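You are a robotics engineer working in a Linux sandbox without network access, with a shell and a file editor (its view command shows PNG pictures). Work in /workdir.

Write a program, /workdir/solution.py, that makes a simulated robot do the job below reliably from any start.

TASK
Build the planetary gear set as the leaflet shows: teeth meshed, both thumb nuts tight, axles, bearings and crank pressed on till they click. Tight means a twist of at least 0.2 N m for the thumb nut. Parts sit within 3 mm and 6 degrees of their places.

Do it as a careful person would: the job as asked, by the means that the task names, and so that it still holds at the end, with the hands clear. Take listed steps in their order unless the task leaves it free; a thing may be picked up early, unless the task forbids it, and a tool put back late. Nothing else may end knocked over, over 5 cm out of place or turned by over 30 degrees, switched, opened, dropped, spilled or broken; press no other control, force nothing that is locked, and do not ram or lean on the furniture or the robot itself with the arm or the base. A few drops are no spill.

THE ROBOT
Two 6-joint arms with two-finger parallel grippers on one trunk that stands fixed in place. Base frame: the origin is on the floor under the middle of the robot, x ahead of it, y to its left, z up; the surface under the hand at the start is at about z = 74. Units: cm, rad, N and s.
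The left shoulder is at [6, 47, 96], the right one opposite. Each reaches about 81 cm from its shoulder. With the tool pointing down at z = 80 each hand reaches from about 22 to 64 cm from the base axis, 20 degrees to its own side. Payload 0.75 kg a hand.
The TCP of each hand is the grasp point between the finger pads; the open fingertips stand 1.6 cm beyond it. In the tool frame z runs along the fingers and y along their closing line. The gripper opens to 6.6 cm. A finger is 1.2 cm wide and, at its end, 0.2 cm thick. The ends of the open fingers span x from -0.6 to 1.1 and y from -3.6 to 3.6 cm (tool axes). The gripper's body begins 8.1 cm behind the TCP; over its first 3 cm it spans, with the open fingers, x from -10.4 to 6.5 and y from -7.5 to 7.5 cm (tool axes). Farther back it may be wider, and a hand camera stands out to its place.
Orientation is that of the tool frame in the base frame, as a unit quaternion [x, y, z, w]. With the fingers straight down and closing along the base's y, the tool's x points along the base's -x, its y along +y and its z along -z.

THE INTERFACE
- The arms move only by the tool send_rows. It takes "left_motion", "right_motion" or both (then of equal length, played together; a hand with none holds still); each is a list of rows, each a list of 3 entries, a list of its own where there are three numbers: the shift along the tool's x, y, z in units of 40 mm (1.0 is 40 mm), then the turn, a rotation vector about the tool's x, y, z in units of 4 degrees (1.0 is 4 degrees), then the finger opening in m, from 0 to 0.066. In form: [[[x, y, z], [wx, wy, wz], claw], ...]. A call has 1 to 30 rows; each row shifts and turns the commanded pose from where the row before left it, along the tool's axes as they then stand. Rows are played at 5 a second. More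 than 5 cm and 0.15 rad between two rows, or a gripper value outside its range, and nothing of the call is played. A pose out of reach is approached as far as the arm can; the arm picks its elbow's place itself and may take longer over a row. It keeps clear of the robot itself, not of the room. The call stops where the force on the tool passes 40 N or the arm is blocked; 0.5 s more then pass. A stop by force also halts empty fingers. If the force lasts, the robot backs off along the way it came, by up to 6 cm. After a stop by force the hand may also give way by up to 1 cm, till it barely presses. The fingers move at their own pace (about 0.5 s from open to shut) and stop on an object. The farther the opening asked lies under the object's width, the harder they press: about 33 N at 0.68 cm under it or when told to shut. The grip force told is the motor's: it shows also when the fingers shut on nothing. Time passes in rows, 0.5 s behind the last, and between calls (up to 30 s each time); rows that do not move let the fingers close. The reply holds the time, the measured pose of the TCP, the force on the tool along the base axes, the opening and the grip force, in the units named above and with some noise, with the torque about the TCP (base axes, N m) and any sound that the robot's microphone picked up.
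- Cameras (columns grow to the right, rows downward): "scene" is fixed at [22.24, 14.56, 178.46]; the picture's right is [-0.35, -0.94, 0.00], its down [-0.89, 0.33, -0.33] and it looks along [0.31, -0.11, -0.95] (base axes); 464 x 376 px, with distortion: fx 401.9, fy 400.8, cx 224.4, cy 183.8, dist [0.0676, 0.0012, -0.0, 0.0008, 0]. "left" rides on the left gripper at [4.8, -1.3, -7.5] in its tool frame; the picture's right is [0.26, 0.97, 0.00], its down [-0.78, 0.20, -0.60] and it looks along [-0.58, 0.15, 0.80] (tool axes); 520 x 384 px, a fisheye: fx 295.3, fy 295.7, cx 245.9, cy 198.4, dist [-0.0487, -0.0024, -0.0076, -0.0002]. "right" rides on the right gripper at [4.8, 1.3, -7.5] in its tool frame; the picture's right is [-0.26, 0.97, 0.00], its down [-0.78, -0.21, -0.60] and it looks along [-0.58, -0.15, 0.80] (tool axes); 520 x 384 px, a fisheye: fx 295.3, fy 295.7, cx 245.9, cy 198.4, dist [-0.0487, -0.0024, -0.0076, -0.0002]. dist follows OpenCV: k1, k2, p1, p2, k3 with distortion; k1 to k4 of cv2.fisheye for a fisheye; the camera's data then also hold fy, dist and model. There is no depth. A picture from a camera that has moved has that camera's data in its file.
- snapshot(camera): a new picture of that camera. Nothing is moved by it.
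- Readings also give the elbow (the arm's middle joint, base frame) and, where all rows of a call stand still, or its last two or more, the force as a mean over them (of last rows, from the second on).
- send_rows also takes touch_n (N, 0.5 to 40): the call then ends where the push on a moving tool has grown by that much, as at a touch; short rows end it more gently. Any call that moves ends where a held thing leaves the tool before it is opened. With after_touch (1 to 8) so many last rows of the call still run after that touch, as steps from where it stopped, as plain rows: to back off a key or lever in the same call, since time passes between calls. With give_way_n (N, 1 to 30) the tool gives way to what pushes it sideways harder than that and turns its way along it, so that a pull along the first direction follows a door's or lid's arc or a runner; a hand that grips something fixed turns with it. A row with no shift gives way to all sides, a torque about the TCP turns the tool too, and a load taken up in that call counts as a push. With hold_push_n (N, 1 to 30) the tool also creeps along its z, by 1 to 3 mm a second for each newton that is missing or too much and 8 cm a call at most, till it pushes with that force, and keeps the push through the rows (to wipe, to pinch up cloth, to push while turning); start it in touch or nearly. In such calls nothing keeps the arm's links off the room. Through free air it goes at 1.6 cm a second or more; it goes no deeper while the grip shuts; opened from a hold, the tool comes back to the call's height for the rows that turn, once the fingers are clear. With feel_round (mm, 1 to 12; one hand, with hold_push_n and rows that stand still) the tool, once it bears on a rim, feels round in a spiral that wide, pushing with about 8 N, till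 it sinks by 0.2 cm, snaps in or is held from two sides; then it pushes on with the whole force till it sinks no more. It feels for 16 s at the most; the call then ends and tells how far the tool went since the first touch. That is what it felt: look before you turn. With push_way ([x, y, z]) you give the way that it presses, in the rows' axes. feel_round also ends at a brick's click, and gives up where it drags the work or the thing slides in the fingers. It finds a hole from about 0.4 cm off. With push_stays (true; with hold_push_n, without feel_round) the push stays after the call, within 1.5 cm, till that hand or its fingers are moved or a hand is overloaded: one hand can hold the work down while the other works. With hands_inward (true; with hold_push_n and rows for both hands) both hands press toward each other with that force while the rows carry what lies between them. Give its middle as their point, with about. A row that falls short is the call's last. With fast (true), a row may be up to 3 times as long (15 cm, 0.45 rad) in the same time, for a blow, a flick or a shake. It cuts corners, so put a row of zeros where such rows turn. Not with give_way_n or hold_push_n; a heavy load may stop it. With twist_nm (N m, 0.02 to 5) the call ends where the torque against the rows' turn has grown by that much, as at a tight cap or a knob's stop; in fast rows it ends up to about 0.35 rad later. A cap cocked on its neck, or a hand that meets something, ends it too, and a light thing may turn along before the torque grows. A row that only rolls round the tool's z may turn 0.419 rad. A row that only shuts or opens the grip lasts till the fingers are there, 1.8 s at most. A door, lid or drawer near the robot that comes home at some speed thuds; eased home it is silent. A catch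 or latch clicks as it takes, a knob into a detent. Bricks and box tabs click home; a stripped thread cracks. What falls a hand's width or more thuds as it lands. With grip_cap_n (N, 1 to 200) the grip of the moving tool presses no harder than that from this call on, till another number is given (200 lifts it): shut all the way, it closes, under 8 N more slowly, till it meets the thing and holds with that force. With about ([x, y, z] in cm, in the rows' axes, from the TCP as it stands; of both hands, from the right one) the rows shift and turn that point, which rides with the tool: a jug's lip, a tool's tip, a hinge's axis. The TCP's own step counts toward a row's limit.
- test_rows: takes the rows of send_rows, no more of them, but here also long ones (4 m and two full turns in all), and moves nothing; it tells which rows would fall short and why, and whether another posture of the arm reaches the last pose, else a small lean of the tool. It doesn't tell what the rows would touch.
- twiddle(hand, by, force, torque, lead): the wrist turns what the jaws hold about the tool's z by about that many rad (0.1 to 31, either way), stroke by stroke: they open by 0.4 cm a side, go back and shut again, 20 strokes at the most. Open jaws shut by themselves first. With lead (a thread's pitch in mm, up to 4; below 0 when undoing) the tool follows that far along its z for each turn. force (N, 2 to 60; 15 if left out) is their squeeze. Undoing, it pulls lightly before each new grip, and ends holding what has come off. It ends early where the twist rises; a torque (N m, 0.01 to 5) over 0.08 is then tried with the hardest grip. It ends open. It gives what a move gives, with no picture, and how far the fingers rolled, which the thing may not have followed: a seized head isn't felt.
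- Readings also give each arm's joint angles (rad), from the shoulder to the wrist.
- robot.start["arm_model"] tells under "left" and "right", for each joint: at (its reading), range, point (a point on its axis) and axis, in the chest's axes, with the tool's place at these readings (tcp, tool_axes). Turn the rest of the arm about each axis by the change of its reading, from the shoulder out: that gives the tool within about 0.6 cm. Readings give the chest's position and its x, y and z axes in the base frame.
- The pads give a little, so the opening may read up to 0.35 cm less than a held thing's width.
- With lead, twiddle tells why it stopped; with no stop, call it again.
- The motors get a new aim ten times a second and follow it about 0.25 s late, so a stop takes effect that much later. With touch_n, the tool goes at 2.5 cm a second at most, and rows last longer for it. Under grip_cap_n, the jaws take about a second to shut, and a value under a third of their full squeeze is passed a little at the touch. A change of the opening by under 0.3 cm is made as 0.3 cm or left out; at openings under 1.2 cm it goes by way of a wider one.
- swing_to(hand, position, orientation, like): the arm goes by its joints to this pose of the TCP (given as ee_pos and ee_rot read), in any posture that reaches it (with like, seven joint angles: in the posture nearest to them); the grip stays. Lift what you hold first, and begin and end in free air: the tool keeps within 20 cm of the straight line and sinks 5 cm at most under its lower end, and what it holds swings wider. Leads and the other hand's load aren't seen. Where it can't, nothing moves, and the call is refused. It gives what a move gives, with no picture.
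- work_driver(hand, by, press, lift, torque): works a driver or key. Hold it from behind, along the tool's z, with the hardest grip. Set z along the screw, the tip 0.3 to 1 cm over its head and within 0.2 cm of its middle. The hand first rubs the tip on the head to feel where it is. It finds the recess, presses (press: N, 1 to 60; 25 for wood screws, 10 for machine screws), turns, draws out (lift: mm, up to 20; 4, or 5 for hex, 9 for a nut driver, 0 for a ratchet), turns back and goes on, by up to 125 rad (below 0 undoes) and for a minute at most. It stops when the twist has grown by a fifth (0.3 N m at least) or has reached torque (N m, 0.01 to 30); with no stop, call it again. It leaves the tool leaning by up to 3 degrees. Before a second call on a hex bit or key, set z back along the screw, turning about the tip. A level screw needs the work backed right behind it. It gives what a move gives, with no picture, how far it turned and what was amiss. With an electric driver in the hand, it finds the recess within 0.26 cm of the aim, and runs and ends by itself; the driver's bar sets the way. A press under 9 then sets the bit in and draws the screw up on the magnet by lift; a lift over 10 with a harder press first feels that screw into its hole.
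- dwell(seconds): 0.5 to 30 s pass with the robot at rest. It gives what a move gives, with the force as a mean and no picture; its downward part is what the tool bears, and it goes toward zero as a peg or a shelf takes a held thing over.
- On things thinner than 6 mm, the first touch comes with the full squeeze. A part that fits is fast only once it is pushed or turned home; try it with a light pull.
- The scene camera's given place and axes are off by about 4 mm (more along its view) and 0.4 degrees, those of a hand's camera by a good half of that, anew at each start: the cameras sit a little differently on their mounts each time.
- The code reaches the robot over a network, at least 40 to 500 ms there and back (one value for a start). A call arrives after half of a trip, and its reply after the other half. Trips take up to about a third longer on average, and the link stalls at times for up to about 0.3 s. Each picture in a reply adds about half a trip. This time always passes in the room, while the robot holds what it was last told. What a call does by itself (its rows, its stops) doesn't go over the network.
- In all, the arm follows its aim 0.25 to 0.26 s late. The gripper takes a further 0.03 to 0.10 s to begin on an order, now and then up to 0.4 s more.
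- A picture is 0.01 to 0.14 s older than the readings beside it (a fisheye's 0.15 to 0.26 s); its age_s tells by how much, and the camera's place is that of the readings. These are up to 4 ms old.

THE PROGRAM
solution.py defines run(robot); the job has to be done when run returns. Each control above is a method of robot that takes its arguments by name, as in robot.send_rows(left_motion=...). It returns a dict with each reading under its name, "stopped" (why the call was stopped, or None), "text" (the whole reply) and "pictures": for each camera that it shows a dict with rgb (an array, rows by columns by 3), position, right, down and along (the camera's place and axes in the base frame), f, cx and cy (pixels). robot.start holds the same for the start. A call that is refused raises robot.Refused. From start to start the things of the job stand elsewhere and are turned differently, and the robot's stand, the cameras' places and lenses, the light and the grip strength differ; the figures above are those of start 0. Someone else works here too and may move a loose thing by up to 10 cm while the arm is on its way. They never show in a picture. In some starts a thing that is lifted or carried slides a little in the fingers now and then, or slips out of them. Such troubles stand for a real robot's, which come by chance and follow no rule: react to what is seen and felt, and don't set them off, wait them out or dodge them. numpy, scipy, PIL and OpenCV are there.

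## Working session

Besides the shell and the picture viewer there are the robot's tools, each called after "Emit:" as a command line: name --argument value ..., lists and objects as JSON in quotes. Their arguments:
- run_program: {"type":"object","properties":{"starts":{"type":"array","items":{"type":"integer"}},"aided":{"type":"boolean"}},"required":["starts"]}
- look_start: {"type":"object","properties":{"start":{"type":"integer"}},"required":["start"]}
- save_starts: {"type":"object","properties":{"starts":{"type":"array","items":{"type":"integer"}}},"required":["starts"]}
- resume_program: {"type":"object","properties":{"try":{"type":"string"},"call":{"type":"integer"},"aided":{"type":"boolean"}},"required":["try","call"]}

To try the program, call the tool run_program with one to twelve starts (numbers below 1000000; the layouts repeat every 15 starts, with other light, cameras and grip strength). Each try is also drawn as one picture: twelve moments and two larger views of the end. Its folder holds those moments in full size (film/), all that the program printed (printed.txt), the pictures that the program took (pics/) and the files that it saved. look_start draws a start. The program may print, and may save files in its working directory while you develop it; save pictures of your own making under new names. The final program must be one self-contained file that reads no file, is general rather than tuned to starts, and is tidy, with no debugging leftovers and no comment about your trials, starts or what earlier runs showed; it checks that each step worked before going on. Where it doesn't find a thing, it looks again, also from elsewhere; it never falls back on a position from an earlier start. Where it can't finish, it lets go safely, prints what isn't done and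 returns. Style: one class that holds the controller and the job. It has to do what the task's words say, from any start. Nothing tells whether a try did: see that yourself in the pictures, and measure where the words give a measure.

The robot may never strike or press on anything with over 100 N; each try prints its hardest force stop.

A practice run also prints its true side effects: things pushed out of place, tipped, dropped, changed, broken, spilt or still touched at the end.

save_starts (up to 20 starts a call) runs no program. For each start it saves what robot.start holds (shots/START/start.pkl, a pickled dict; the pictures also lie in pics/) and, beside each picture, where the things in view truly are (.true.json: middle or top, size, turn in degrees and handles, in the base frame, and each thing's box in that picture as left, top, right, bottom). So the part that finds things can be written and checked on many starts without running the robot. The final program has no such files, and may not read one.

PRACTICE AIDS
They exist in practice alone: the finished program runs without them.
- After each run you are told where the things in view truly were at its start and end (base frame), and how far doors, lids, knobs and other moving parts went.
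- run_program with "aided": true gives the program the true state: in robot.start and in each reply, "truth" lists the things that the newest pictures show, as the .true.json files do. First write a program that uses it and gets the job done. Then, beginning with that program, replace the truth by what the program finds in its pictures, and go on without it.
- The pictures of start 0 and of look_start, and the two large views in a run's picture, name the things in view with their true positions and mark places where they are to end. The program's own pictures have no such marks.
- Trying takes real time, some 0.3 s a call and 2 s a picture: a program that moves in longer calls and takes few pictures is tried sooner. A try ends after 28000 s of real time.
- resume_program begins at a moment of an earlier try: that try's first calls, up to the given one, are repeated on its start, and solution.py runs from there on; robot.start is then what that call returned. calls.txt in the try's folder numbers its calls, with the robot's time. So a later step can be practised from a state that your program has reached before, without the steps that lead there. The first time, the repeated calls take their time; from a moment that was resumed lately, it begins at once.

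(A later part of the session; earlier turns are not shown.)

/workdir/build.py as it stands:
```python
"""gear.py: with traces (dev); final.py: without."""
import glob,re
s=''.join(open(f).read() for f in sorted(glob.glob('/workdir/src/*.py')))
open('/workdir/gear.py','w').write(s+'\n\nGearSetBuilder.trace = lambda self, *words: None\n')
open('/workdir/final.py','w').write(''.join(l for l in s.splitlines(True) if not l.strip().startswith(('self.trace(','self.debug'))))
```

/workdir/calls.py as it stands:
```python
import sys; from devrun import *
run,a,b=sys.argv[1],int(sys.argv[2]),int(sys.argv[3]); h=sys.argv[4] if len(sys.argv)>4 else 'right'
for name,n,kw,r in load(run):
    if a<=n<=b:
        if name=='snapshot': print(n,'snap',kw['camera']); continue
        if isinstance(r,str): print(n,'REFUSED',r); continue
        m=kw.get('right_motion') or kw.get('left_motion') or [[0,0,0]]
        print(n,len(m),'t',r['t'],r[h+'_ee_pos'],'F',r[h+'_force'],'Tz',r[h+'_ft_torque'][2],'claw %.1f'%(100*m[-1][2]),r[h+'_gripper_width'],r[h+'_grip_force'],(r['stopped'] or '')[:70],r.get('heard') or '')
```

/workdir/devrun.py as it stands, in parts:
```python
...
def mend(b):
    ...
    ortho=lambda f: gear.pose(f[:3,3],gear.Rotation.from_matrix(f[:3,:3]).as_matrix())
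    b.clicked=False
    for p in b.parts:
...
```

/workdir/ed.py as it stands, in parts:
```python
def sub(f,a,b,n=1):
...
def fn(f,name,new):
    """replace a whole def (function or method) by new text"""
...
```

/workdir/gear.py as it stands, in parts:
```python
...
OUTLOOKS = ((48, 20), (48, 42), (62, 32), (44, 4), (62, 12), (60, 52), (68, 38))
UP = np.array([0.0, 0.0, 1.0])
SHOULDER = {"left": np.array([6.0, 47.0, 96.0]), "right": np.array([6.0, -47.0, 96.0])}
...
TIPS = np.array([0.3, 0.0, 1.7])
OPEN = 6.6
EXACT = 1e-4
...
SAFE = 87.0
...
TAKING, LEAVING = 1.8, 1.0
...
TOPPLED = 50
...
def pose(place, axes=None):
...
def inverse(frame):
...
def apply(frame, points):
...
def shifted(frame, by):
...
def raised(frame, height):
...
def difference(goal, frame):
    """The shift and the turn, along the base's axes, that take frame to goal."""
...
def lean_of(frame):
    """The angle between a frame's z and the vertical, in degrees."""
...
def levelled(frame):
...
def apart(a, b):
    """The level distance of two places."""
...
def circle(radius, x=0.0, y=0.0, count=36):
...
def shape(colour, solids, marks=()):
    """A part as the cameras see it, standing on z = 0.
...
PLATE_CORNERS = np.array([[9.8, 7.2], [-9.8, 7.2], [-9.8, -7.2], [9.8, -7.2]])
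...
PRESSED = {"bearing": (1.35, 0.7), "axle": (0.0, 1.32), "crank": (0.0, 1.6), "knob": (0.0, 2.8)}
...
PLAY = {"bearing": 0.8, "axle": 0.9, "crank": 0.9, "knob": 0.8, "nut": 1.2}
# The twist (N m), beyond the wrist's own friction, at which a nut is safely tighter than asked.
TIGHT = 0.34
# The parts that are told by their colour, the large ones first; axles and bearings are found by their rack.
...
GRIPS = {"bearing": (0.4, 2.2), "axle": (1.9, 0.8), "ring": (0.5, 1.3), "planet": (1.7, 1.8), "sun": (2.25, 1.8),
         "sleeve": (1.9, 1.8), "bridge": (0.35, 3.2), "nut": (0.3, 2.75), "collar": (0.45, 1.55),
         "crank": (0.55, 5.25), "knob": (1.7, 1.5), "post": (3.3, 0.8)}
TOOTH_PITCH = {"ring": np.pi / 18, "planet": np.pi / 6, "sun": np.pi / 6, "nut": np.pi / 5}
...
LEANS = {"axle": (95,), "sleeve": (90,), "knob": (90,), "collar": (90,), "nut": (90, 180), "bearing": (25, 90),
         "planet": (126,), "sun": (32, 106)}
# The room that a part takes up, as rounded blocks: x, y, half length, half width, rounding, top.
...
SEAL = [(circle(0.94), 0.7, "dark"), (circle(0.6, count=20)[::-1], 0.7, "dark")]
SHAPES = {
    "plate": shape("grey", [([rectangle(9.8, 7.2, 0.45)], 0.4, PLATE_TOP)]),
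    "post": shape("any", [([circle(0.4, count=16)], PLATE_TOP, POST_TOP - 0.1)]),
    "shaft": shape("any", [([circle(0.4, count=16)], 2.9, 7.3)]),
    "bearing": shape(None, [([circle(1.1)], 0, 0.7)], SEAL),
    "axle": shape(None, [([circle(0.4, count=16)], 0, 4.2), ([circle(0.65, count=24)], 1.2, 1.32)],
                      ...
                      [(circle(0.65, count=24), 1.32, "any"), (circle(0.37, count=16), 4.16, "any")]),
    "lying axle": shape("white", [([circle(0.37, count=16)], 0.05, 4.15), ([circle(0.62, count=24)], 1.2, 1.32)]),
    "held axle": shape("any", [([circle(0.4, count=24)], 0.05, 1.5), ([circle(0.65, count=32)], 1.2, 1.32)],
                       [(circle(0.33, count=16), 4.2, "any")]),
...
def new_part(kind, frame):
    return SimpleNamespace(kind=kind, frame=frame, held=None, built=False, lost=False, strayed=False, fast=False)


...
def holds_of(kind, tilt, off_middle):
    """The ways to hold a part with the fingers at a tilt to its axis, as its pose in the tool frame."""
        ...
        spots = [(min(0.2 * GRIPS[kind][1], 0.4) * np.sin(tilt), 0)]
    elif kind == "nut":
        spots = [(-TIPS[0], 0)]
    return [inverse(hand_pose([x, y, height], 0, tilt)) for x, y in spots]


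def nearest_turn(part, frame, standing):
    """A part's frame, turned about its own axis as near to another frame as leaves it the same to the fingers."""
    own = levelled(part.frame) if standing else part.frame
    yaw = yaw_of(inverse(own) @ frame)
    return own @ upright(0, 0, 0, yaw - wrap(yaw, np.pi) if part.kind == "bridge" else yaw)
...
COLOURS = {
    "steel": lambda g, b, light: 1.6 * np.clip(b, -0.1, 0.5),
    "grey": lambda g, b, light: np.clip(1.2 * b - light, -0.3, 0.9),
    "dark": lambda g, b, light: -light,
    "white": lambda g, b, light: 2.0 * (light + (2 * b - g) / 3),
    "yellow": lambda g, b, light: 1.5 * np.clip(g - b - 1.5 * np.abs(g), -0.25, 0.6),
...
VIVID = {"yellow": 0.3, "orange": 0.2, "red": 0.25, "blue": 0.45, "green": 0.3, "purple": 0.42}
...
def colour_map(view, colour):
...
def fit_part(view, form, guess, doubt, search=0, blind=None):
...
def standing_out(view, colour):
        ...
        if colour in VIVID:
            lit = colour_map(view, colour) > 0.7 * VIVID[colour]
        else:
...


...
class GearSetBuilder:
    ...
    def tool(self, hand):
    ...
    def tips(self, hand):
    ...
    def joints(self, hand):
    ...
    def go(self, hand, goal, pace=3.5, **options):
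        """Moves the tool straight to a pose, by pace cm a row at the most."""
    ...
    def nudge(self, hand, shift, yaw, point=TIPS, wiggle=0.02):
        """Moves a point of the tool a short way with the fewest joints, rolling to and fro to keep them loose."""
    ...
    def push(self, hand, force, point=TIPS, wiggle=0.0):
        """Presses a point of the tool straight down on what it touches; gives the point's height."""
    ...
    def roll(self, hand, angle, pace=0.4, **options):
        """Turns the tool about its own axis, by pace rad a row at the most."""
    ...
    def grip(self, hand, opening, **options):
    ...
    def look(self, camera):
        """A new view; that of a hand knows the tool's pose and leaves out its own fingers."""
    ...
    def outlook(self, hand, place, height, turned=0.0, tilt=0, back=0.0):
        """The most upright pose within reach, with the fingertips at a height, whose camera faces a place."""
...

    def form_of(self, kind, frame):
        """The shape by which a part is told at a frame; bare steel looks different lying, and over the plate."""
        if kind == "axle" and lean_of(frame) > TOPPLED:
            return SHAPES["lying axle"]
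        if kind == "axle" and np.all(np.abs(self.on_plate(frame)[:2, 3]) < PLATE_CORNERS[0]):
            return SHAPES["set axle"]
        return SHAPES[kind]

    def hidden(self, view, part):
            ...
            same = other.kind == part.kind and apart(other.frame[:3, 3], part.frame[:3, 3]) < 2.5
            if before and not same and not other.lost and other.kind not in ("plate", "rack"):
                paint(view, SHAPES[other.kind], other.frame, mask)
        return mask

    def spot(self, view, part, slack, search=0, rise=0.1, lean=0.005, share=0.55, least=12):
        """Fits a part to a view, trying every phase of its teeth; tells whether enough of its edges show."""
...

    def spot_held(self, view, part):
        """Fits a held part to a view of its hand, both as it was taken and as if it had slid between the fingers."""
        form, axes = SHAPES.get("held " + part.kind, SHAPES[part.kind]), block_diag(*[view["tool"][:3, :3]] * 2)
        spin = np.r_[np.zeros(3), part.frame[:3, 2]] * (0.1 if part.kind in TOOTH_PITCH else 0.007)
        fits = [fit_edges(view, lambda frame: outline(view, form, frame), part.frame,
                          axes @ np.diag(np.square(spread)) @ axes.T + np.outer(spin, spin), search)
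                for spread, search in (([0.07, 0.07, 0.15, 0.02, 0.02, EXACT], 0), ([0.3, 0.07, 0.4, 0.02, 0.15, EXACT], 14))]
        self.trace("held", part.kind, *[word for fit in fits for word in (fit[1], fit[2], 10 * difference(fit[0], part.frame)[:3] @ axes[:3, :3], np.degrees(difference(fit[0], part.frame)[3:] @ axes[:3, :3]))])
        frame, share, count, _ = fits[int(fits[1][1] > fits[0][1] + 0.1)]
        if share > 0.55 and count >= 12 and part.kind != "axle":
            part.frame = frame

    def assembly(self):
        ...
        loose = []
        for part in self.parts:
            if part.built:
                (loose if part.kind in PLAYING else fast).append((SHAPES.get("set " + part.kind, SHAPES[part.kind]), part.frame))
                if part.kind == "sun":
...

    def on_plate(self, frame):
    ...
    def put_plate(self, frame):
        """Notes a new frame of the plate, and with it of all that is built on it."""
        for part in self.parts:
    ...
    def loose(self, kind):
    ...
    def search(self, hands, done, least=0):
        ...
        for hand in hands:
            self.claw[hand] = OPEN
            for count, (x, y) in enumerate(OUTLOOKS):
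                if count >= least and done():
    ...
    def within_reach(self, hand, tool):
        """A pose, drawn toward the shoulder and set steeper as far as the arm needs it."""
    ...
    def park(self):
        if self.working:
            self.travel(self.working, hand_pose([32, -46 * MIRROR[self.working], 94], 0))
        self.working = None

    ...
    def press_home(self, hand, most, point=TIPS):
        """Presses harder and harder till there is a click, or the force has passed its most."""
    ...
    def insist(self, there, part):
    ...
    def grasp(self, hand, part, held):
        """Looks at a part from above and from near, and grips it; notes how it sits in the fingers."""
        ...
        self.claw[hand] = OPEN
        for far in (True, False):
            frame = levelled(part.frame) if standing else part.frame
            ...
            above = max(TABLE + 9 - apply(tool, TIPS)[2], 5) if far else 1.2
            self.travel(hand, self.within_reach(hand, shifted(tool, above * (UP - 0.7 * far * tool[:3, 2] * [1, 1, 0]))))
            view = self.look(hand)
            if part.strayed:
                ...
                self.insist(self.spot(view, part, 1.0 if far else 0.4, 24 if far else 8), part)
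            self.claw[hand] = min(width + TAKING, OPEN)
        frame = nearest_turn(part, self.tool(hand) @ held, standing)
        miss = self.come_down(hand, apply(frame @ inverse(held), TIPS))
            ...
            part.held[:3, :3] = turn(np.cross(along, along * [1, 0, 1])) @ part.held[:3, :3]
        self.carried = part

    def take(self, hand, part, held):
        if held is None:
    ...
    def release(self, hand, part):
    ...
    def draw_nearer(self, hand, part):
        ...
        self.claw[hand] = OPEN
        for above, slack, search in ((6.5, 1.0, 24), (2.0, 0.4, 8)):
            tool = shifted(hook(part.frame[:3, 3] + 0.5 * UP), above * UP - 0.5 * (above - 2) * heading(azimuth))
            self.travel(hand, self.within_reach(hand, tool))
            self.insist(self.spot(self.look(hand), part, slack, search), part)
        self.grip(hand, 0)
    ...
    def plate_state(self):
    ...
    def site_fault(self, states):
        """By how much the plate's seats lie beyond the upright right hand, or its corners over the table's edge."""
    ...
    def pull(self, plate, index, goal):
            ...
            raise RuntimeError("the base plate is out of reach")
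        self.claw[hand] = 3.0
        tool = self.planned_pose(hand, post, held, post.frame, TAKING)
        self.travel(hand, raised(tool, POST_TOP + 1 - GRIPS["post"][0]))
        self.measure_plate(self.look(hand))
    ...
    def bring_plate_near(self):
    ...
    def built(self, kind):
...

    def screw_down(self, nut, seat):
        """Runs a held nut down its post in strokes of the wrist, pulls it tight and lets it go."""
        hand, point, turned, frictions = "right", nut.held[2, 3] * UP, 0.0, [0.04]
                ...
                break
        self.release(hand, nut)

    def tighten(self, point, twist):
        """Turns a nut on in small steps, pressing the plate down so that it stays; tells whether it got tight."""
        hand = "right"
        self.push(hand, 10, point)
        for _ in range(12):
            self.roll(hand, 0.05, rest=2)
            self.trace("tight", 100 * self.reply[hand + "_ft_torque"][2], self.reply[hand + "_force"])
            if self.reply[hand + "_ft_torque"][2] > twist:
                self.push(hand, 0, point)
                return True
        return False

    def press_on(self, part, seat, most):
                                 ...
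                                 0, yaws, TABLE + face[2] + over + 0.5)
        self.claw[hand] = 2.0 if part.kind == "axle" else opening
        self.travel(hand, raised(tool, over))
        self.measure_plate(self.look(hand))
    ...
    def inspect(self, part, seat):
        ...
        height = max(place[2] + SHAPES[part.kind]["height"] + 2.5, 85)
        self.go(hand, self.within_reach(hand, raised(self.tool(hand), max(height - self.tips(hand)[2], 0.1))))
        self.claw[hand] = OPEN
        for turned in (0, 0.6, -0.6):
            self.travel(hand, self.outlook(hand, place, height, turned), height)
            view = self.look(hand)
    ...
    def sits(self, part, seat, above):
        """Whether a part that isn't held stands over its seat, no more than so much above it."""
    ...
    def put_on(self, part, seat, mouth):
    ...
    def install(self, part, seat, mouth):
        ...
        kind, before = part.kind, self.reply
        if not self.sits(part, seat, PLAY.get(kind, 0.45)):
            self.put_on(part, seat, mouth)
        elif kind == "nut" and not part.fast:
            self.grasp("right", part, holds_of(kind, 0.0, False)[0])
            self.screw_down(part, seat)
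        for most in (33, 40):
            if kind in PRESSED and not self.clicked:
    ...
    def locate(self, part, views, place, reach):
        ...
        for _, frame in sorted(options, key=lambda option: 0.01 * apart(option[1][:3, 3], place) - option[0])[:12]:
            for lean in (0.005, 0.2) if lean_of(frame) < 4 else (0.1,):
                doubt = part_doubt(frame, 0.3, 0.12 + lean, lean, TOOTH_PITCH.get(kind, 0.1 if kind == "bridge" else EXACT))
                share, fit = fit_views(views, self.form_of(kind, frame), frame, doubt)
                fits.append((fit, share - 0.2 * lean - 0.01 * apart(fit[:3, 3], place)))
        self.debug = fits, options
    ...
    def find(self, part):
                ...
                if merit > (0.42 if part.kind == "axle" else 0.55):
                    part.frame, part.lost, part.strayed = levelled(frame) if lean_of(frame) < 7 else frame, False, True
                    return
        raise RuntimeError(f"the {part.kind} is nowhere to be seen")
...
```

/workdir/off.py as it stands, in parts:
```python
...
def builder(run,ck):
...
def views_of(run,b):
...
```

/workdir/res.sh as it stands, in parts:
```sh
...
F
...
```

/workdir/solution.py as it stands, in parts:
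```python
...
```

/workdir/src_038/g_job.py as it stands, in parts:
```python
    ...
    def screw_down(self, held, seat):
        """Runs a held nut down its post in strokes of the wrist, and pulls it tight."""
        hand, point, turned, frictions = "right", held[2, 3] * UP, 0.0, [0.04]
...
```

View /workdir/v/b.png

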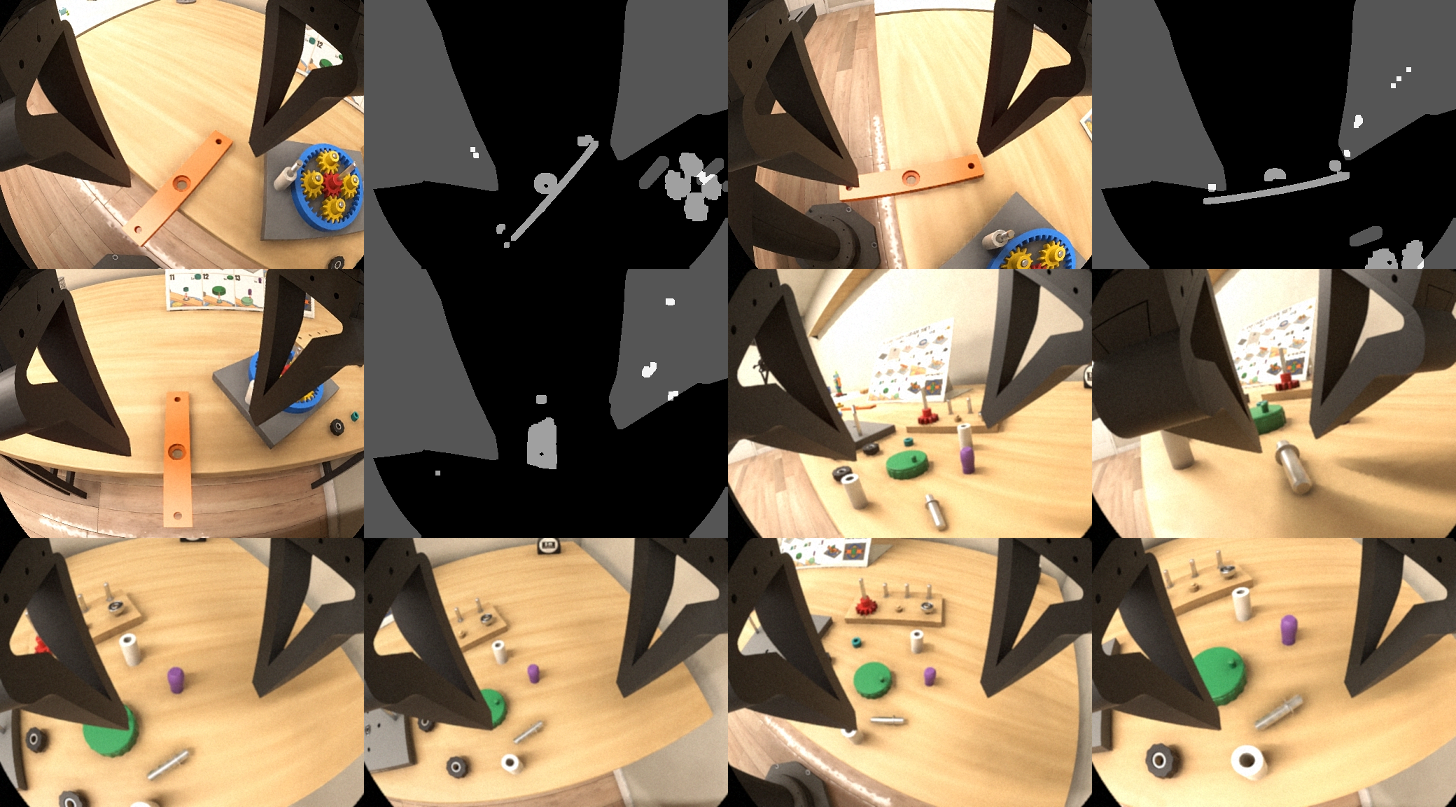

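```bash
cd /workdir; cp -r src src_041; cat ed.py; cat > e4.py <<'E'
from ed import *
sub('b','built=False, lost=False, strayed=False, fast=False)','seated=False, built=False, lost=False, strayed=False, fast=False)')
sub('b','''    return SimpleNamespace(kind=kind, frame=frame, held=None, seated=False,''','''    return SimpleNamespace(kind=kind, frame=frame, held=None,
                           seated=False,''')
sub('b','TIGHT = 0.34','TIGHT = 0.3')
sub('b','''"planet": (126,), "sun": (32, 106)}''','''"planet": (126,), "sun": (32, 106), "crank": (30, 55, 168)}''')
sub('b','''    "lying axle": shape("white", [([circle(0.37, count=16)], 0.05, 4.15), ([circle(0.62, count=24)], 1.2, 1.32)]),
''','''    "lying axle": shape("steel", AXLE_CORE),
    "lying set axle": shape("white", AXLE_CORE),
''')
sub('b','SHAPES = {','AXLE_CORE = [([circle(0.37, count=16)], 0.05, 4.15), ([circle(0.62, count=24)], 1.2, 1.32)]\nSHAPES = {')
fn('d','form_of','''    def form_of(self, kind, frame):
        """The shape by which a part is told at a frame; bare steel looks different lying, and over the plate."""
        if kind != "axle":
            return SHAPES[kind]
        over_plate = np.all(np.abs(self.on_plate(frame)[:2, 3]) < PLATE_CORNERS[0])
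        return SHAPES["lying " * int(lean_of(frame) > TOPPLED) + "set " * int(over_plate) + kind]
''')
sub('c','''            lit = colour_map(view, colour) > 0.7 * VIVID[colour]''','''            lit = colour_map(view, colour) > 0.5 * (VIVID[colour] + COLOURS[colour](0.0, 0.0, 0.0))''')
sub('d','''            if before and not same and not other.lost and other.kind not in ("plate", "rack"):
''','''            if (before and not same and not other.lost and other.kind not in ("plate", "rack")
                    and other.frame[2, 3] + SHAPES[other.kind]["height"] > part.frame[2, 3] + 0.2):
''')
fn('d','spot_held','''    def spot_held(self, view, part):
        """Fits a held part to a view of its hand, both as it was taken and as if it had slid down in the fingers."""
        form, axes = SHAPES.get("held " + part.kind, SHAPES[part.kind]), block_diag(*[view["tool"][:3, :3]] * 2)
        spin = np.r_[np.zeros(3), part.frame[:3, 2]] * (0.1 if part.kind in TOOTH_PITCH else 0.007)
        doubt = axes @ np.diag(np.square([0.07, 0.07, 0.15, 0.02, 0.02, EXACT])) @ axes.T + np.outer(spin, spin)
        fits = [fit_part(view, form, raised(part.frame, -slide), doubt) for slide in (0, 0.25, 0.5)]
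        self.trace("held", part.kind, *[word for fit in fits for word in (fit[1], fit[2], 10 * difference(fit[0], part.frame)[:3] @ axes[:3, :3], np.degrees(difference(fit[0], part.frame)[3:] @ axes[:3, :3]))])
        frame, share, count, _ = max(fits, key=lambda fit: fit[1] + 0.15 * (fit is fits[0]))
        if share > 0.55 and count >= 12 and part.kind != "axle":
            part.frame = frame
''')
sub('d','''        for part in self.parts:
            if part.built:
                part.frame = frame @ self.on_plate(part.frame)''','''        for part in self.parts:
            if part.seated:
                part.frame = frame @ self.on_plate(part.frame)''')
sub('d','and with it of all that is built on it','and with it of all that sits on it')
sub('d','''            self.claw[hand] = OPEN
            for count, (x, y) in enumerate(OUTLOOKS):''','''            for count, (x, y) in enumerate(OUTLOOKS):''')
fn('e','travel','''    def rise(self, hand, height, pace=3.5):
        """Lifts the fingertips to a height, unless they are there."""
        for _ in range(2):
            lack = height - self.tips(hand)[2]
            if lack > 0.5:
                self.go(hand, self.within_reach(hand, raised(self.tool(hand), lack)), pace=pace)

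    def travel(self, hand, goal, claw=None, height=SAFE):
        """Goes to a pose by way of a safe height, where the fingers take a new opening; the other hand makes way."""
        if self.working != hand:
            self.park()
        self.working, tool, level = hand, self.tool(hand), apply(goal, TIPS)[2]
        far = apart(tool[:3, 3], goal[:3, 3]) > 1.5 or np.linalg.norm(difference(goal, tool)[3:]) > 0.3
        self.rise(hand, height if far else min(height, level))
        self.claw[hand] = self.claw[hand] if claw is None else claw
        if far and height > level + 0.5:
            self.go(hand, self.within_reach(hand, raised(goal, height - level)))
        self.go(hand, goal, pace=2.5)
''')
sub('e','''        self.claw[hand] = OPEN
        for far in (True, False):''','''        for far in (True, False):''')
sub('e','''            self.travel(hand, self.within_reach(hand, shifted(tool, above * (UP - 0.7 * far * tool[:3, 2] * [1, 1, 0]))))
''','''            tool = shifted(tool, above * (UP - 0.7 * far * tool[:3, 2] * [1, 1, 0]))
            self.travel(hand, self.within_reach(hand, tool), OPEN if far else min(width + TAKING, OPEN))
''')
sub('e','''            self.claw[hand] = min(width + TAKING, OPEN)
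        frame = nearest_turn''','''        frame = nearest_turn''')
sub('e','''        self.carried = part

    def take''','''        self.carried, part.seated = part, False

    def take''')
sub('e','''        self.claw[hand] = OPEN
        for above, slack, search in''','''        for above, slack, search in''')
sub('e','''            self.travel(hand, self.within_reach(hand, tool))
            self.insist(self.spot(self.look(hand), part, slack, search), part)''','''            self.travel(hand, self.within_reach(hand, tool), OPEN)
            self.insist(self.spot(self.look(hand), part, slack, search), part)''')
sub('f','''        self.claw[hand] = 3.0
''','')
sub('f','''POST_TOP + 1 - GRIPS["post"][0]))''','''POST_TOP + 1 - GRIPS["post"][0]), 3.0)''')
sub('g','''        self.claw[hand] = 2.0 if part.kind == "axle" else opening
        self.travel(hand, raised(tool, over))''','''        self.travel(hand, raised(tool, over), 2.0 if part.kind == "axle" else opening)''')
sub('g','''        self.go(hand, self.within_reach(hand, raised(self.tool(hand), max(height - self.tips(hand)[2], 0.1))))
        self.claw[hand] = OPEN
''','')
sub('g','self.outlook(hand, place, height, turned), height)','self.outlook(hand, place, height, turned), OPEN, height)')
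sub('h','''            self.claw[hand] = OPEN
            self.travel(hand, self.within_reach(hand, tool))''','''            self.travel(hand, self.within_reach(hand, tool), OPEN)''')
sub('h','''        if self.working:
            self.go(self.working, self.within_reach(self.working, raised(self.tool(self.working), 2)), pace=1)
''','''        if self.working:
            self.rise(self.working, self.tips(self.working)[2] + 2, pace=1)
''')
sub('h','''                    part.frame, part.lost, part.strayed = levelled(frame) if lean_of(frame) < 7 else frame, False, True
''','''                    part.frame = levelled(frame) if lean_of(frame) < 7 else frame
                    part.lost, part.seated, part.strayed = False, False, True
''')
fn('g','screw_down','''    def regrip(self, nut, foot):
        """Opens the fingers round a nut, rolls back, looks where it is, and grips it anew; tells whether they have it."""
        hand, point = "right", nut.held[2, 3] * UP
        self.grip(hand, 3.8)
        self.roll(hand, -2.4 - self.joints(hand)[5])
        nut.frame = self.plate.frame @ pose(foot)
        if self.spot(self.look(hand), nut, 0.4, 16, rise=0.12):
            self.put_plate(shifted(self.plate.frame, (nut.frame[:3, 3] - apply(self.plate.frame, foot)) * [1, 1, 0]))
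        for _ in range(3):
            miss = apply(self.plate.frame, foot + 0.05 * UP) - apply(self.tool(hand), point)
            if np.hypot(*miss[:2]) > 0.12 or abs(miss[2]) > 0.25:
                self.nudge(hand, miss, 0, point)
        return abs(self.grip(hand, 0) - GRIPS["nut"][1]) < 0.5

    def screw_down(self, nut, seat):
        """Runs a held nut down its post in strokes of the wrist, pulls it tight and lets it go."""
        hand, point, turned, frictions = "right", nut.held[2, 3] * UP, 0.0, [0.04]
        self.carried = None
        for stroke in range(16):
            start = self.joints(hand)[5]
            stopped = self.roll(hand, 2.4 - start, pace=0.3, twist_nm=0.15)["stopped"]
            turned += self.joints(hand)[5] - start
            self.trace("stroke", turned, self.on_plate(self.tool(hand) @ pose(point))[:3, 3] * 10, self.reply[hand + "_force"], 100 * self.reply[hand + "_ft_torque"][2])
            nut.fast = bool(stopped) and self.tighten(point, TIGHT + max(np.median(frictions), 0.03))
            if nut.fast:
                break
            frictions.append(self.reply[hand + "_ft_torque"][2])
            if stroke == 0 or stopped:
                self.push(hand, 0, point)
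            if not self.regrip(nut, seat + max(THREAD - LEAD * turned, 0) * UP):
                break
        self.release(hand, nut)
''')
fn('g','tighten','''    def tighten(self, point, twist):
        """Turns a nut on in small steps, pressing the plate down so that it stays; tells whether it got tight."""
        hand, twists = "right", [0.0]
        self.push(hand, 14, point)
        for _ in range(10):
            twists.append(self.roll(hand, 0.05, rest=2)[hand + "_ft_torque"][2])
            self.trace("tight", 100 * self.reply[hand + "_ft_torque"][2], self.reply[hand + "_force"])
            if np.mean(twists[-2:]) > twist:
                self.push(hand, 0, point)
                return True
        return False
''')
sub('b','''# The twist (N m), beyond''','''# How far above its seat a nut starts onto its thread, and how far it sinks for each rad.
THREAD, LEAD = 0.75, 0.125 / (2 * np.pi)
# The twist (N m), beyond''')
sub('g','''        if kind == "nut":
            return self.screw_down(part, seat)
        if kind in PRESSED and kind != "bearing":
            self.press_home(hand, 17, part.held[:3, 3])
        elif kind in ("sun", "collar"):
            self.push(hand, 5, part.held[:3, 3])
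            self.push(hand, 0, part.held[:3, 3])
        self.release(hand, part)
''','''        if kind == "nut":
            self.screw_down(part, seat)
        elif kind in PRESSED and kind != "bearing":
            self.press_home(hand, 17, part.held[:3, 3])
        elif kind in ("sun", "collar"):
            self.push(hand, 5, part.held[:3, 3])
            self.push(hand, 0, part.held[:3, 3])
        self.release(hand, part)
''')
sub('g','''                break
        self.release(hand, nut)
''','''                break
''')
sub('g','pulls it tight and lets it go."""','and pulls it tight."""')
sub('g','''        if not self.sits(part, seat, PLAY.get(kind, 0.45)):
            self.put_on(part, seat, mouth)
        elif kind == "nut" and not part.fast:
            self.grasp("right", part, holds_of(kind, 0.0, False)[0])
            self.screw_down(part, seat)
''','''        if self.site_fault(self.plate_state()) > 1.5 and not self.built("ring"):
            self.bring_plate_near()
        if not part.fast and not self.sits(part, seat, PLAY.get(kind, 0.45)):
            self.put_on(part, seat, mouth)
        elif kind == "nut" and not part.fast:
            self.grasp("right", part, holds_of(kind, 0.0, False)[0])
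            self.screw_down(part, seat)
            self.release("right", part)
        part.seated = True
''')
E
python3 e4.py; python3 build.py; grep -n "claw\[" src/*.py; sed -i 's/    b.clicked=False$/    b.clicked=False\n    for p in b.parts: p.seated=getattr(p,"seated",p.built)/' devrun.py
```

```text
def sub(f,a,b,n=1):
    f='/workdir/src/'+{'a':'a_head','b':'b_shapes','c':'c_vision','d':'d_control','e':'e_hand','f':'f_site','g':'g_job','h':'h_top'}[f]+'.py'
    s=open(f).read(); assert s.count(a)>=1,(f,a); assert n!=1 or s.count(a)==1,('many',a); open(f,'w').write(s.replace(a,b))
def fn(f,name,new):
    """replace a whole def (function or method) by new text"""
    import re
    f='/workdir/src/'+{'a':'a_head','b':'b_shapes','c':'c_vision','d':'d_control','e':'e_hand','f':'f_site','g':'g_job','h':'h_top'}[f]+'.py'
    s=open(f).read(); m=re.search(r'^( *)def '+name+r'\(',s,re.M); ind=m.group(1); L=s[m.start():].split('\n'); k=1
    while k<len(L) and (not L[k].strip() or L[k].startswith(ind+' ')): k+=1
    while not L[k-1].strip(): k-=1
    open(f,'w').write(s[:m.start()]+new.strip('\n')+'\n'+'\n'.join(L[k:]))
src/d_control.py:83:                             np.round(np.degrees(turn_vector(step[:3, :3])) / 4, 7).tolist(), self.claw[hand] / 100])
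src/d_control.py:166:        self.claw[hand] = float(np.clip(opening, 0, OPEN))
src/e_hand.py:104:        self.claw[hand] = self.claw[hand] if claw is None else claw
src/f_site.py:73:        self.claw[hand] = OPEN
```

```bash
cd /workdir; cat > t4.py <<'E'
from off import *
import time
def test(run,ck,kind,calls,place,reach,rm=None):
    b=builder(run,ck); mend(b); b.trace=lambda *a:None
    V=[v() for v in views_of(run,b) if v.__defaults__[3] in calls]
    part=min(b.loose(kind),key=lambda p:apart(p.frame[:3,3],SHOULDER['right'])); part.lost=True; t0=time.time()
    f,m=b.locate(part,V,np.array(place,float),reach); fits=b.debug[0]
    if f is None: print(kind,'none'); return []
    mid=apply(f,[0,0,SHAPES[kind]['height']/2]); far=[(s,np.linalg.norm(apply(g,[0,0,SHAPES[kind]['height']/2])-mid),g[:3,2]@f[:3,2]) for g,s in fits]
    print(kind,'%.2f'%m,mid,f[:3,2],'rival %.2f flip %.2f'%(max([s for s,d,c in far if d>1],default=0),max([s for s,d,c in far if d<1 and c<.7],default=0)),'%.1fs'%(time.time()-t0))
    return [overlay(v,[(b.form_of(kind,f),f)],size=60,k=2) for v in V]
if __name__=='__main__':
    ims=test('041_start4','12','bridge',(1029,1032,1035),[40.6,-1.2,75],13)
    ims+=test('041_start1','0','axle',(416,419,422),[47,-47.8,75],13)
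    ims+=test('041_start1','0','axle',(426,431,436),[46.5,-46,75],2.5)
    ims+=test('041_start7','17','crank',(1300,1303,1306,1307),[50.9,-16.2,75],13)
    mont(ims,6,1)
E
python3 t4.py; python3 calls.py 041_start7 1299 1312 | grep snap | tr '\n' ' '
```

```text
bridge 0.64 [40.68 -0.71 74.45] [0. 0. 1.] rival 0.41 flip 0.00 1.0s
axle 0.58 [ 46.01 -43.82  75.14] [0.83 0.36 0.42] rival 0.55 flip 0.13 1.8s
axle 0.66 [ 46.08 -45.46  74.09] [-0.34  0.91 -0.23] rival 0.18 flip 0.56 0.8s
crank 0.23 [ 54.48 -14.66  79.55] [0.77 0.41 0.49] rival 0.22 flip 0.00 2.9s
1300 snap right 1303 snap right 1306 snap right 1309 snap right 1312 snap right 
```

View /workdir/v/b.png

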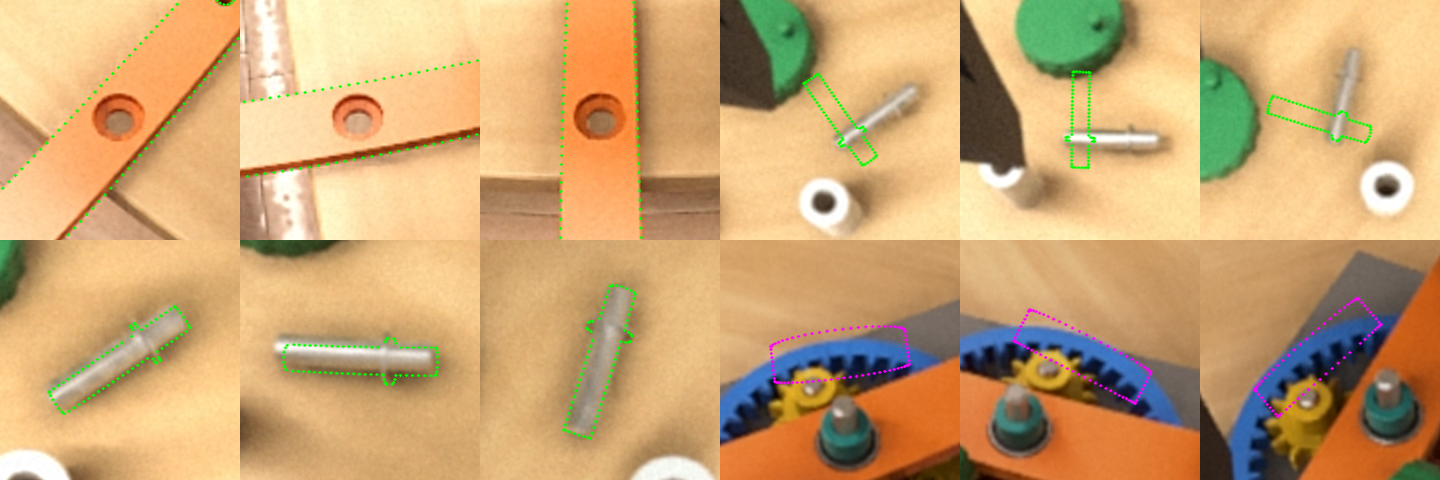

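```bash
cd /workdir; python3 - <<'E'
from ed import *
sub('h','for lean in (0.005, 0.2) if lean_of(frame) < 4 else (0.1,):','for lean in (0.005, 0.2) if lean_of(frame) < 4 else (0.02, 0.15):')
sub('h','''                fits.append((fit, share - 0.2 * lean - 0.01 * apart(fit[:3, 3], place)))''','''                if lean_of(inverse(frame) @ fit) < 30:
                    fits.append((fit, share - 0.3 * lean - 0.01 * apart(fit[:3, 3], place)))''')
E
python3 build.py; python3 t4.py; timeout 500 python3 t1.py 039 2>&1 | cut -c1-150
```

```text
bridge 0.64 [40.68 -0.71 74.45] [0. 0. 1.] rival 0.39 flip 0.00 1.0s
axle 0.52 [ 45.85 -45.36  74.89] [-0.48  0.87  0.12] rival 0.17 flip 0.51 2.5s
axle 0.65 [ 46.02 -45.43  74.44] [-0.42  0.91  0.04] rival 0.12 flip 0.57 1.2s
crank 0.27 [ 46.43 -15.51  79.67] [0.57 0.55 0.61] rival 0.24 flip 0.14 3.8s
Traceback (most recent call last):
  File "/workdir/t1.py", line 13, in <module>
    mont(ims,10,1,labels=lab)
    ~~~~^^^^^^^^^^^^^^^^^^^^^
  File "/workdir/mont.py", line 4, in mont
    H=max(i.shape[0] for i in ims);W=max(i.shape[1] for i in ims)
ValueError: max() iterable argument is empty
```

```bash
cd /workdir; cat drops.py | head -30; ls runs | grep '^039\|^037' | tr '\n' ' '
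```

```text
"""events of the drop data: (run, i, builder, part, views, truth)"""
from off import *
NAME={v:k for k,v in KIND.items()}
_c={}
def events(kinds=None,runs=('039_start1/','039_start11','039_start14')):
    for run in runs:
        L=None
        for i in range(14):
            try: b=builder(run.rstrip('/')+'/../'+run.rstrip('/')+'/',f'drop{i}') if 0 else None
            except Exception: pass
            f=f'/workdir/runs/{run.rstrip("/")}/ck_drop{i}.pkl'
            if not os.path.exists(f): continue
            n,st=pickle.load(open(f,'rb')); b=GearSetBuilder.__new__(GearSetBuilder); b.__dict__.update(st)
            part=b.parts[b.event[0]]
            if kinds and part.kind not in kinds: continue
            if L is None:
                L=[]; g=open(f'/workdir/runs/{run.rstrip("/")}/log.pkl','rb'); last=None
                while True:
                    try: name,n,kw,r=pickle.load(g)
                    except EOFError: break
                    if name=='snapshot': L.append((n,kw['camera'],r,last))
                    elif isinstance(r,dict) and 'left_ee_pos' in r: last=r
            views=[]
            for n,cam,r,last in L:
                if n in b.event[1]:
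                    b.reply=last; p=r['pictures'][cam]
                    reading=camera_pose(p)@inverse(b.given_mount[cam]); tool=b.corrected(cam,reading)
                    v=make_view(p,tool@b.mount[cam]); v.update(reading=reading,tool=tool,rim=v['blind'],wood=b.wood[cam],raw=p['rgb'],cam=cam,n=n,truth=r['truth'])
                    v['blind']=v['rim']|paint_fingers(v,b.mount[cam],last[cam+'_gripper_width']); views.append(v)
            T={tuple(t['centre']):t for v in views for t in v['truth'] if t['name']==NAME.get(part.kind)}
037_start1 037_start3 037_start4 037_start9 039_start1 039_start11 039_start14 039_start7 
```

```bash
cd /workdir; timeout 550 python3 t1.py 2>&1 | cut -c1-170
```

```text
start1 0 axle 0.54 rival 0.19 flip 0.00 lean   0 n 102 [ 48.78 -19.2   77.84] (array([-0.28,  0.1 ,  0.06]), 0) 2.6s
start1 1 sleeve 0.04 rival -0.00 flip 0.00 lean  88 n 124 [ 39.39 -33.83  74.9 ] (array([18.61, -8.77,  0.8 ]), 0) 2.1s
start1 2 bearing 0.83 rival 0.00 flip 0.48 lean  28 n 1656 [ 63.38 -38.75  76.28] (array([-0.18,  0.05, -0.08]), 29) 4.2s
start1 3 nut 0.42 rival 0.38 flip 0.36 lean  75 n 183 [ 45.18 -28.77  74.74]  2.3s
start1 4 axle 0.45 rival 0.23 flip 0.00 lean   1 n 107 [ 48.77 -19.23  77.89] (array([-0.27,  0.13,  0.01]), 0) 2.3s
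start1 5 knob 0.83 rival 0.00 flip 0.59 lean  92 n 779 [ 45.25 -13.83  76.65]  8.8s
start1 6 axle 0.62 rival 0.16 flip 0.00 lean   1 n 52 [ 67.04 -37.07  77.44] (array([-0.24,  0.17,  0.06]), 0) 1.8s
start1 7 collar 0.77 rival 0.00 flip 0.64 lean  92 n 31 [ 49.15 -14.51  76.72] (array([-0.25,  0.11, -0.22]), 90) 1.9s
start1 8 sleeve 0.83 rival 0.26 flip 0.71 lean  96 n 219 [ 58.88 -43.69  75.2 ] (array([-0.08, -0.01, -0.4 ]), 90) 3.1s
start1 9 bearing 0.83 rival 0.00 flip 0.52 lean  44 n 861 [ 50.39 -13.19  76.6 ] (array([ 12.51, -25.51,  -0.4 ]), 29) 2.9s
start1 10 nut 0.82 rival 0.00 flip 0.75 lean 179 n 410 [ 55.72 -39.14  74.72]  3.2s
start1 11 axle 0.70 rival 0.54 flip 0.00 lean   1 n 114 [ 68.28 -40.86  77.44] (array([-0.18,  0.16,  0.06]), 0) 2.8s
start1 12 sun 0.71 rival 0.00 flip 0.00 lean   0 n 176 [ 60.44 -31.77  76.72] (array([-0.24,  0.17,  2.38]), 0) 3.7s
start1 13 crank 0.90 rival 0.00 flip 0.90 lean   0 n 118 [ 49.3  -41.71  74.65]  3.2s
start11 0 axle 0.64 rival 0.21 flip 0.00 lean   1 n 17 [ 61.55 -49.45  75.95] (array([0.05, 0.65, 0.15]), 0) 1.3s
start11 1 sleeve 0.85 rival 0.00 flip 0.80 lean  92 n 238 [ 40.78 -37.11  75.  ] (array([ 0.12,  0.21, -0.2 ]), 90) 3.0s
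start11 2 bearing 0.82 rival 0.00 flip 0.00 lean   0 n 1087 [ 48.42 -50.16  74.35] (array([15.08, 19.46,  2.15]), 0) 3.3s
start11 3 nut 0.89 rival 0.26 flip 0.86 lean   0 n 146 [ 50.09 -20.46  76.67]  2.7s
start11 4 axle 0.62 rival 0.39 flip 0.51 lean  94 n 132 [ 47.32 -14.68  76.37] (array([-0.22,  0.38, -0.07]), 92) 2.9s
start11 5 knob 0.88 rival 0.00 flip 0.67 lean  91 n 66 [ 55.16 -49.31  74.74]  3.2s
start11 6 axle 0.63 rival 0.49 flip 0.17 lean  93 n 178 [ 47.37 -14.64  76.35] (array([-0.27,  0.34, -0.05]), 92) 3.0s
start11 7 collar 0.84 rival 0.00 flip 0.60 lean   0 n 45 [ 43.22 -10.86  76.29] (array([-0.12,  0.36,  0.01]), 180) 2.0s
start11 8 sleeve 0.81 rival 0.41 flip 0.73 lean  92 n 143 [ 45.34 -18.12  76.81] (array([-0.04,  0.32, -0.21]), 90) 2.8s
start11 10 nut 0.82 rival 0.67 flip 0.78 lean   0 n 273 [ 49.96 -20.87  76.67]  2.7s
start11 11 axle 0.61 rival 0.05 flip 0.00 lean   0 n 14 [ 69.46 -24.63  77.4 ] (array([-0.06,  0.63,  0.1 ]), 0) 1.1s
start11 12 sun 0.74 rival 0.00 flip 0.00 lean   0 n 151 [ 53.79 -35.25  75.19] (array([0.01, 0.45, 2.51]), 0) 2.9s
start11 13 crank 0.89 rival 0.00 flip 0.88 lean   0 n 196 [ 43.6  -42.88  74.54]  3.0s
start14 0 axle 0.64 rival -0.03 flip 0.00 lean   0 n 18 [ 52.86 -50.49  75.7 ] (array([0.14, 0.19, 0.4 ]), 0) 1.2s
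start14 1 sleeve 0.78 rival 0.73 flip 0.66 lean  88 n 129 [ 50.59 -15.24  76.99] (array([ 0.21,  0.04, -0.39]), 90) 2.9s
start14 2 bearing 0.83 rival 0.00 flip 0.00 lean   0 n 928 [ 61.7  -49.52  74.17] (array([ 1.  , 13.32,  2.33]), 0) 3.3s
start14 3 nut 0.90 rival 0.32 flip 0.87 lean   0 n 136 [ 42.96 -45.81  74.51]  2.2s
start14 4 axle 0.39 rival 0.30 flip 0.00 lean   0 n 121 [ 49.42 -24.31  77.76] (array([-0.02,  0.11,  0.14]), 0) 2.2s
start14 5 knob 0.86 rival 0.00 flip 0.73 lean  93 n 251 [ 53.52 -35.31  74.44]  4.2s
start14 6 axle 0.60 rival 0.46 flip 0.00 lean   1 n 51 [ 52.93 -50.51  75.69] (array([0.07, 0.21, 0.41]), 0) 2.3s
start14 7 collar 0.71 rival 0.00 flip 0.69 lean  91 n 95 [ 52.37 -26.8   76.18] (array([0.03, 0.1 , 0.32]), 90) 2.0s
start14 9 bearing 0.87 rival 0.00 flip 0.00 lean   0 n 1403 [ 41.83 -33.93  74.05] (array([ 0.07, -0.07,  0.25]), 0) 3.3s
start14 10 nut 0.48 rival 0.32 flip 0.30 lean 180 n 398 [ 48.18 -31.75  74.64]  2.8s
start14 11 axle 0.64 rival 0.17 flip 0.00 lean   1 n 27 [ 68.18 -30.3   77.16] (array([0.02, 0.2 , 0.34]), 0) 1.8s
start14 12 sun 0.71 rival 0.21 flip 0.29 lean   0 n 133 [ 63.36 -29.81  76.38] (array([0.04, 0.11, 2.72]), 0) 3.2s
start14 13 crank 0.88 rival 0.00 flip 0.88 lean 170 n 218 [ 45.33 -40.03  74.68]  3.5s
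```

```bash
cd /workdir; python3 mock.py 041_start3 041_start7
```

```text
041_start3 19 ok 786 j5 0.26 16s ax20 ax24 ax28 ax24 pl16 pl12 pl16 pl16 pl16 pl16 pl16 pl16 su16 be12 kn12 []
041_start7 19 ok 765 j5 0.19 13s ax24 ax24 ax28 ax28 ri40 pl16 pl16 pl16 pl12 pl16 su20 be12 []
```

```bash
cd /workdir; python3 - <<'E'
from ed import *
sub('b','"crank": (30, 55, 168)','"crank": (30, 55)')
sub('h','''            for lean in (0.005, 0.2) if lean_of(frame) < 4 else (0.02, 0.15):
''','''            standing = lean_of(frame) < 4
            unlikely = 0.01 * apart(frame[:3, 3], place) + (0 if standing else 0.15 if part.held is None else 0.02)
            for lean in (0.005, 0.2) if standing else (0.02, 0.15):
''')
sub('h','share - 0.3 * lean - 0.01 * apart(fit[:3, 3], place)','share - 0.3 * lean - unlikely')
E
./res.sh; python3 t4.py; cat solution.py
```

```text
bridge 0.64 [40.68 -0.71 74.45] [0. 0. 1.] rival 0.39 flip 0.00 1.0s
axle 0.37 [ 45.85 -45.36  74.89] [-0.48  0.87  0.12] rival 0.09 flip 0.36 2.4s
axle 0.50 [ 46.02 -45.43  74.44] [-0.42  0.91  0.04] rival 0.12 flip 0.42 1.4s
crank 0.12 [ 46.43 -15.51  79.67] [0.57 0.55 0.61] rival 0.09 flip -0.01 3.0s
import sys; sys.path.insert(0,'/workdir')
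from job import drive
def run(robot): drive(robot,None,99)
```

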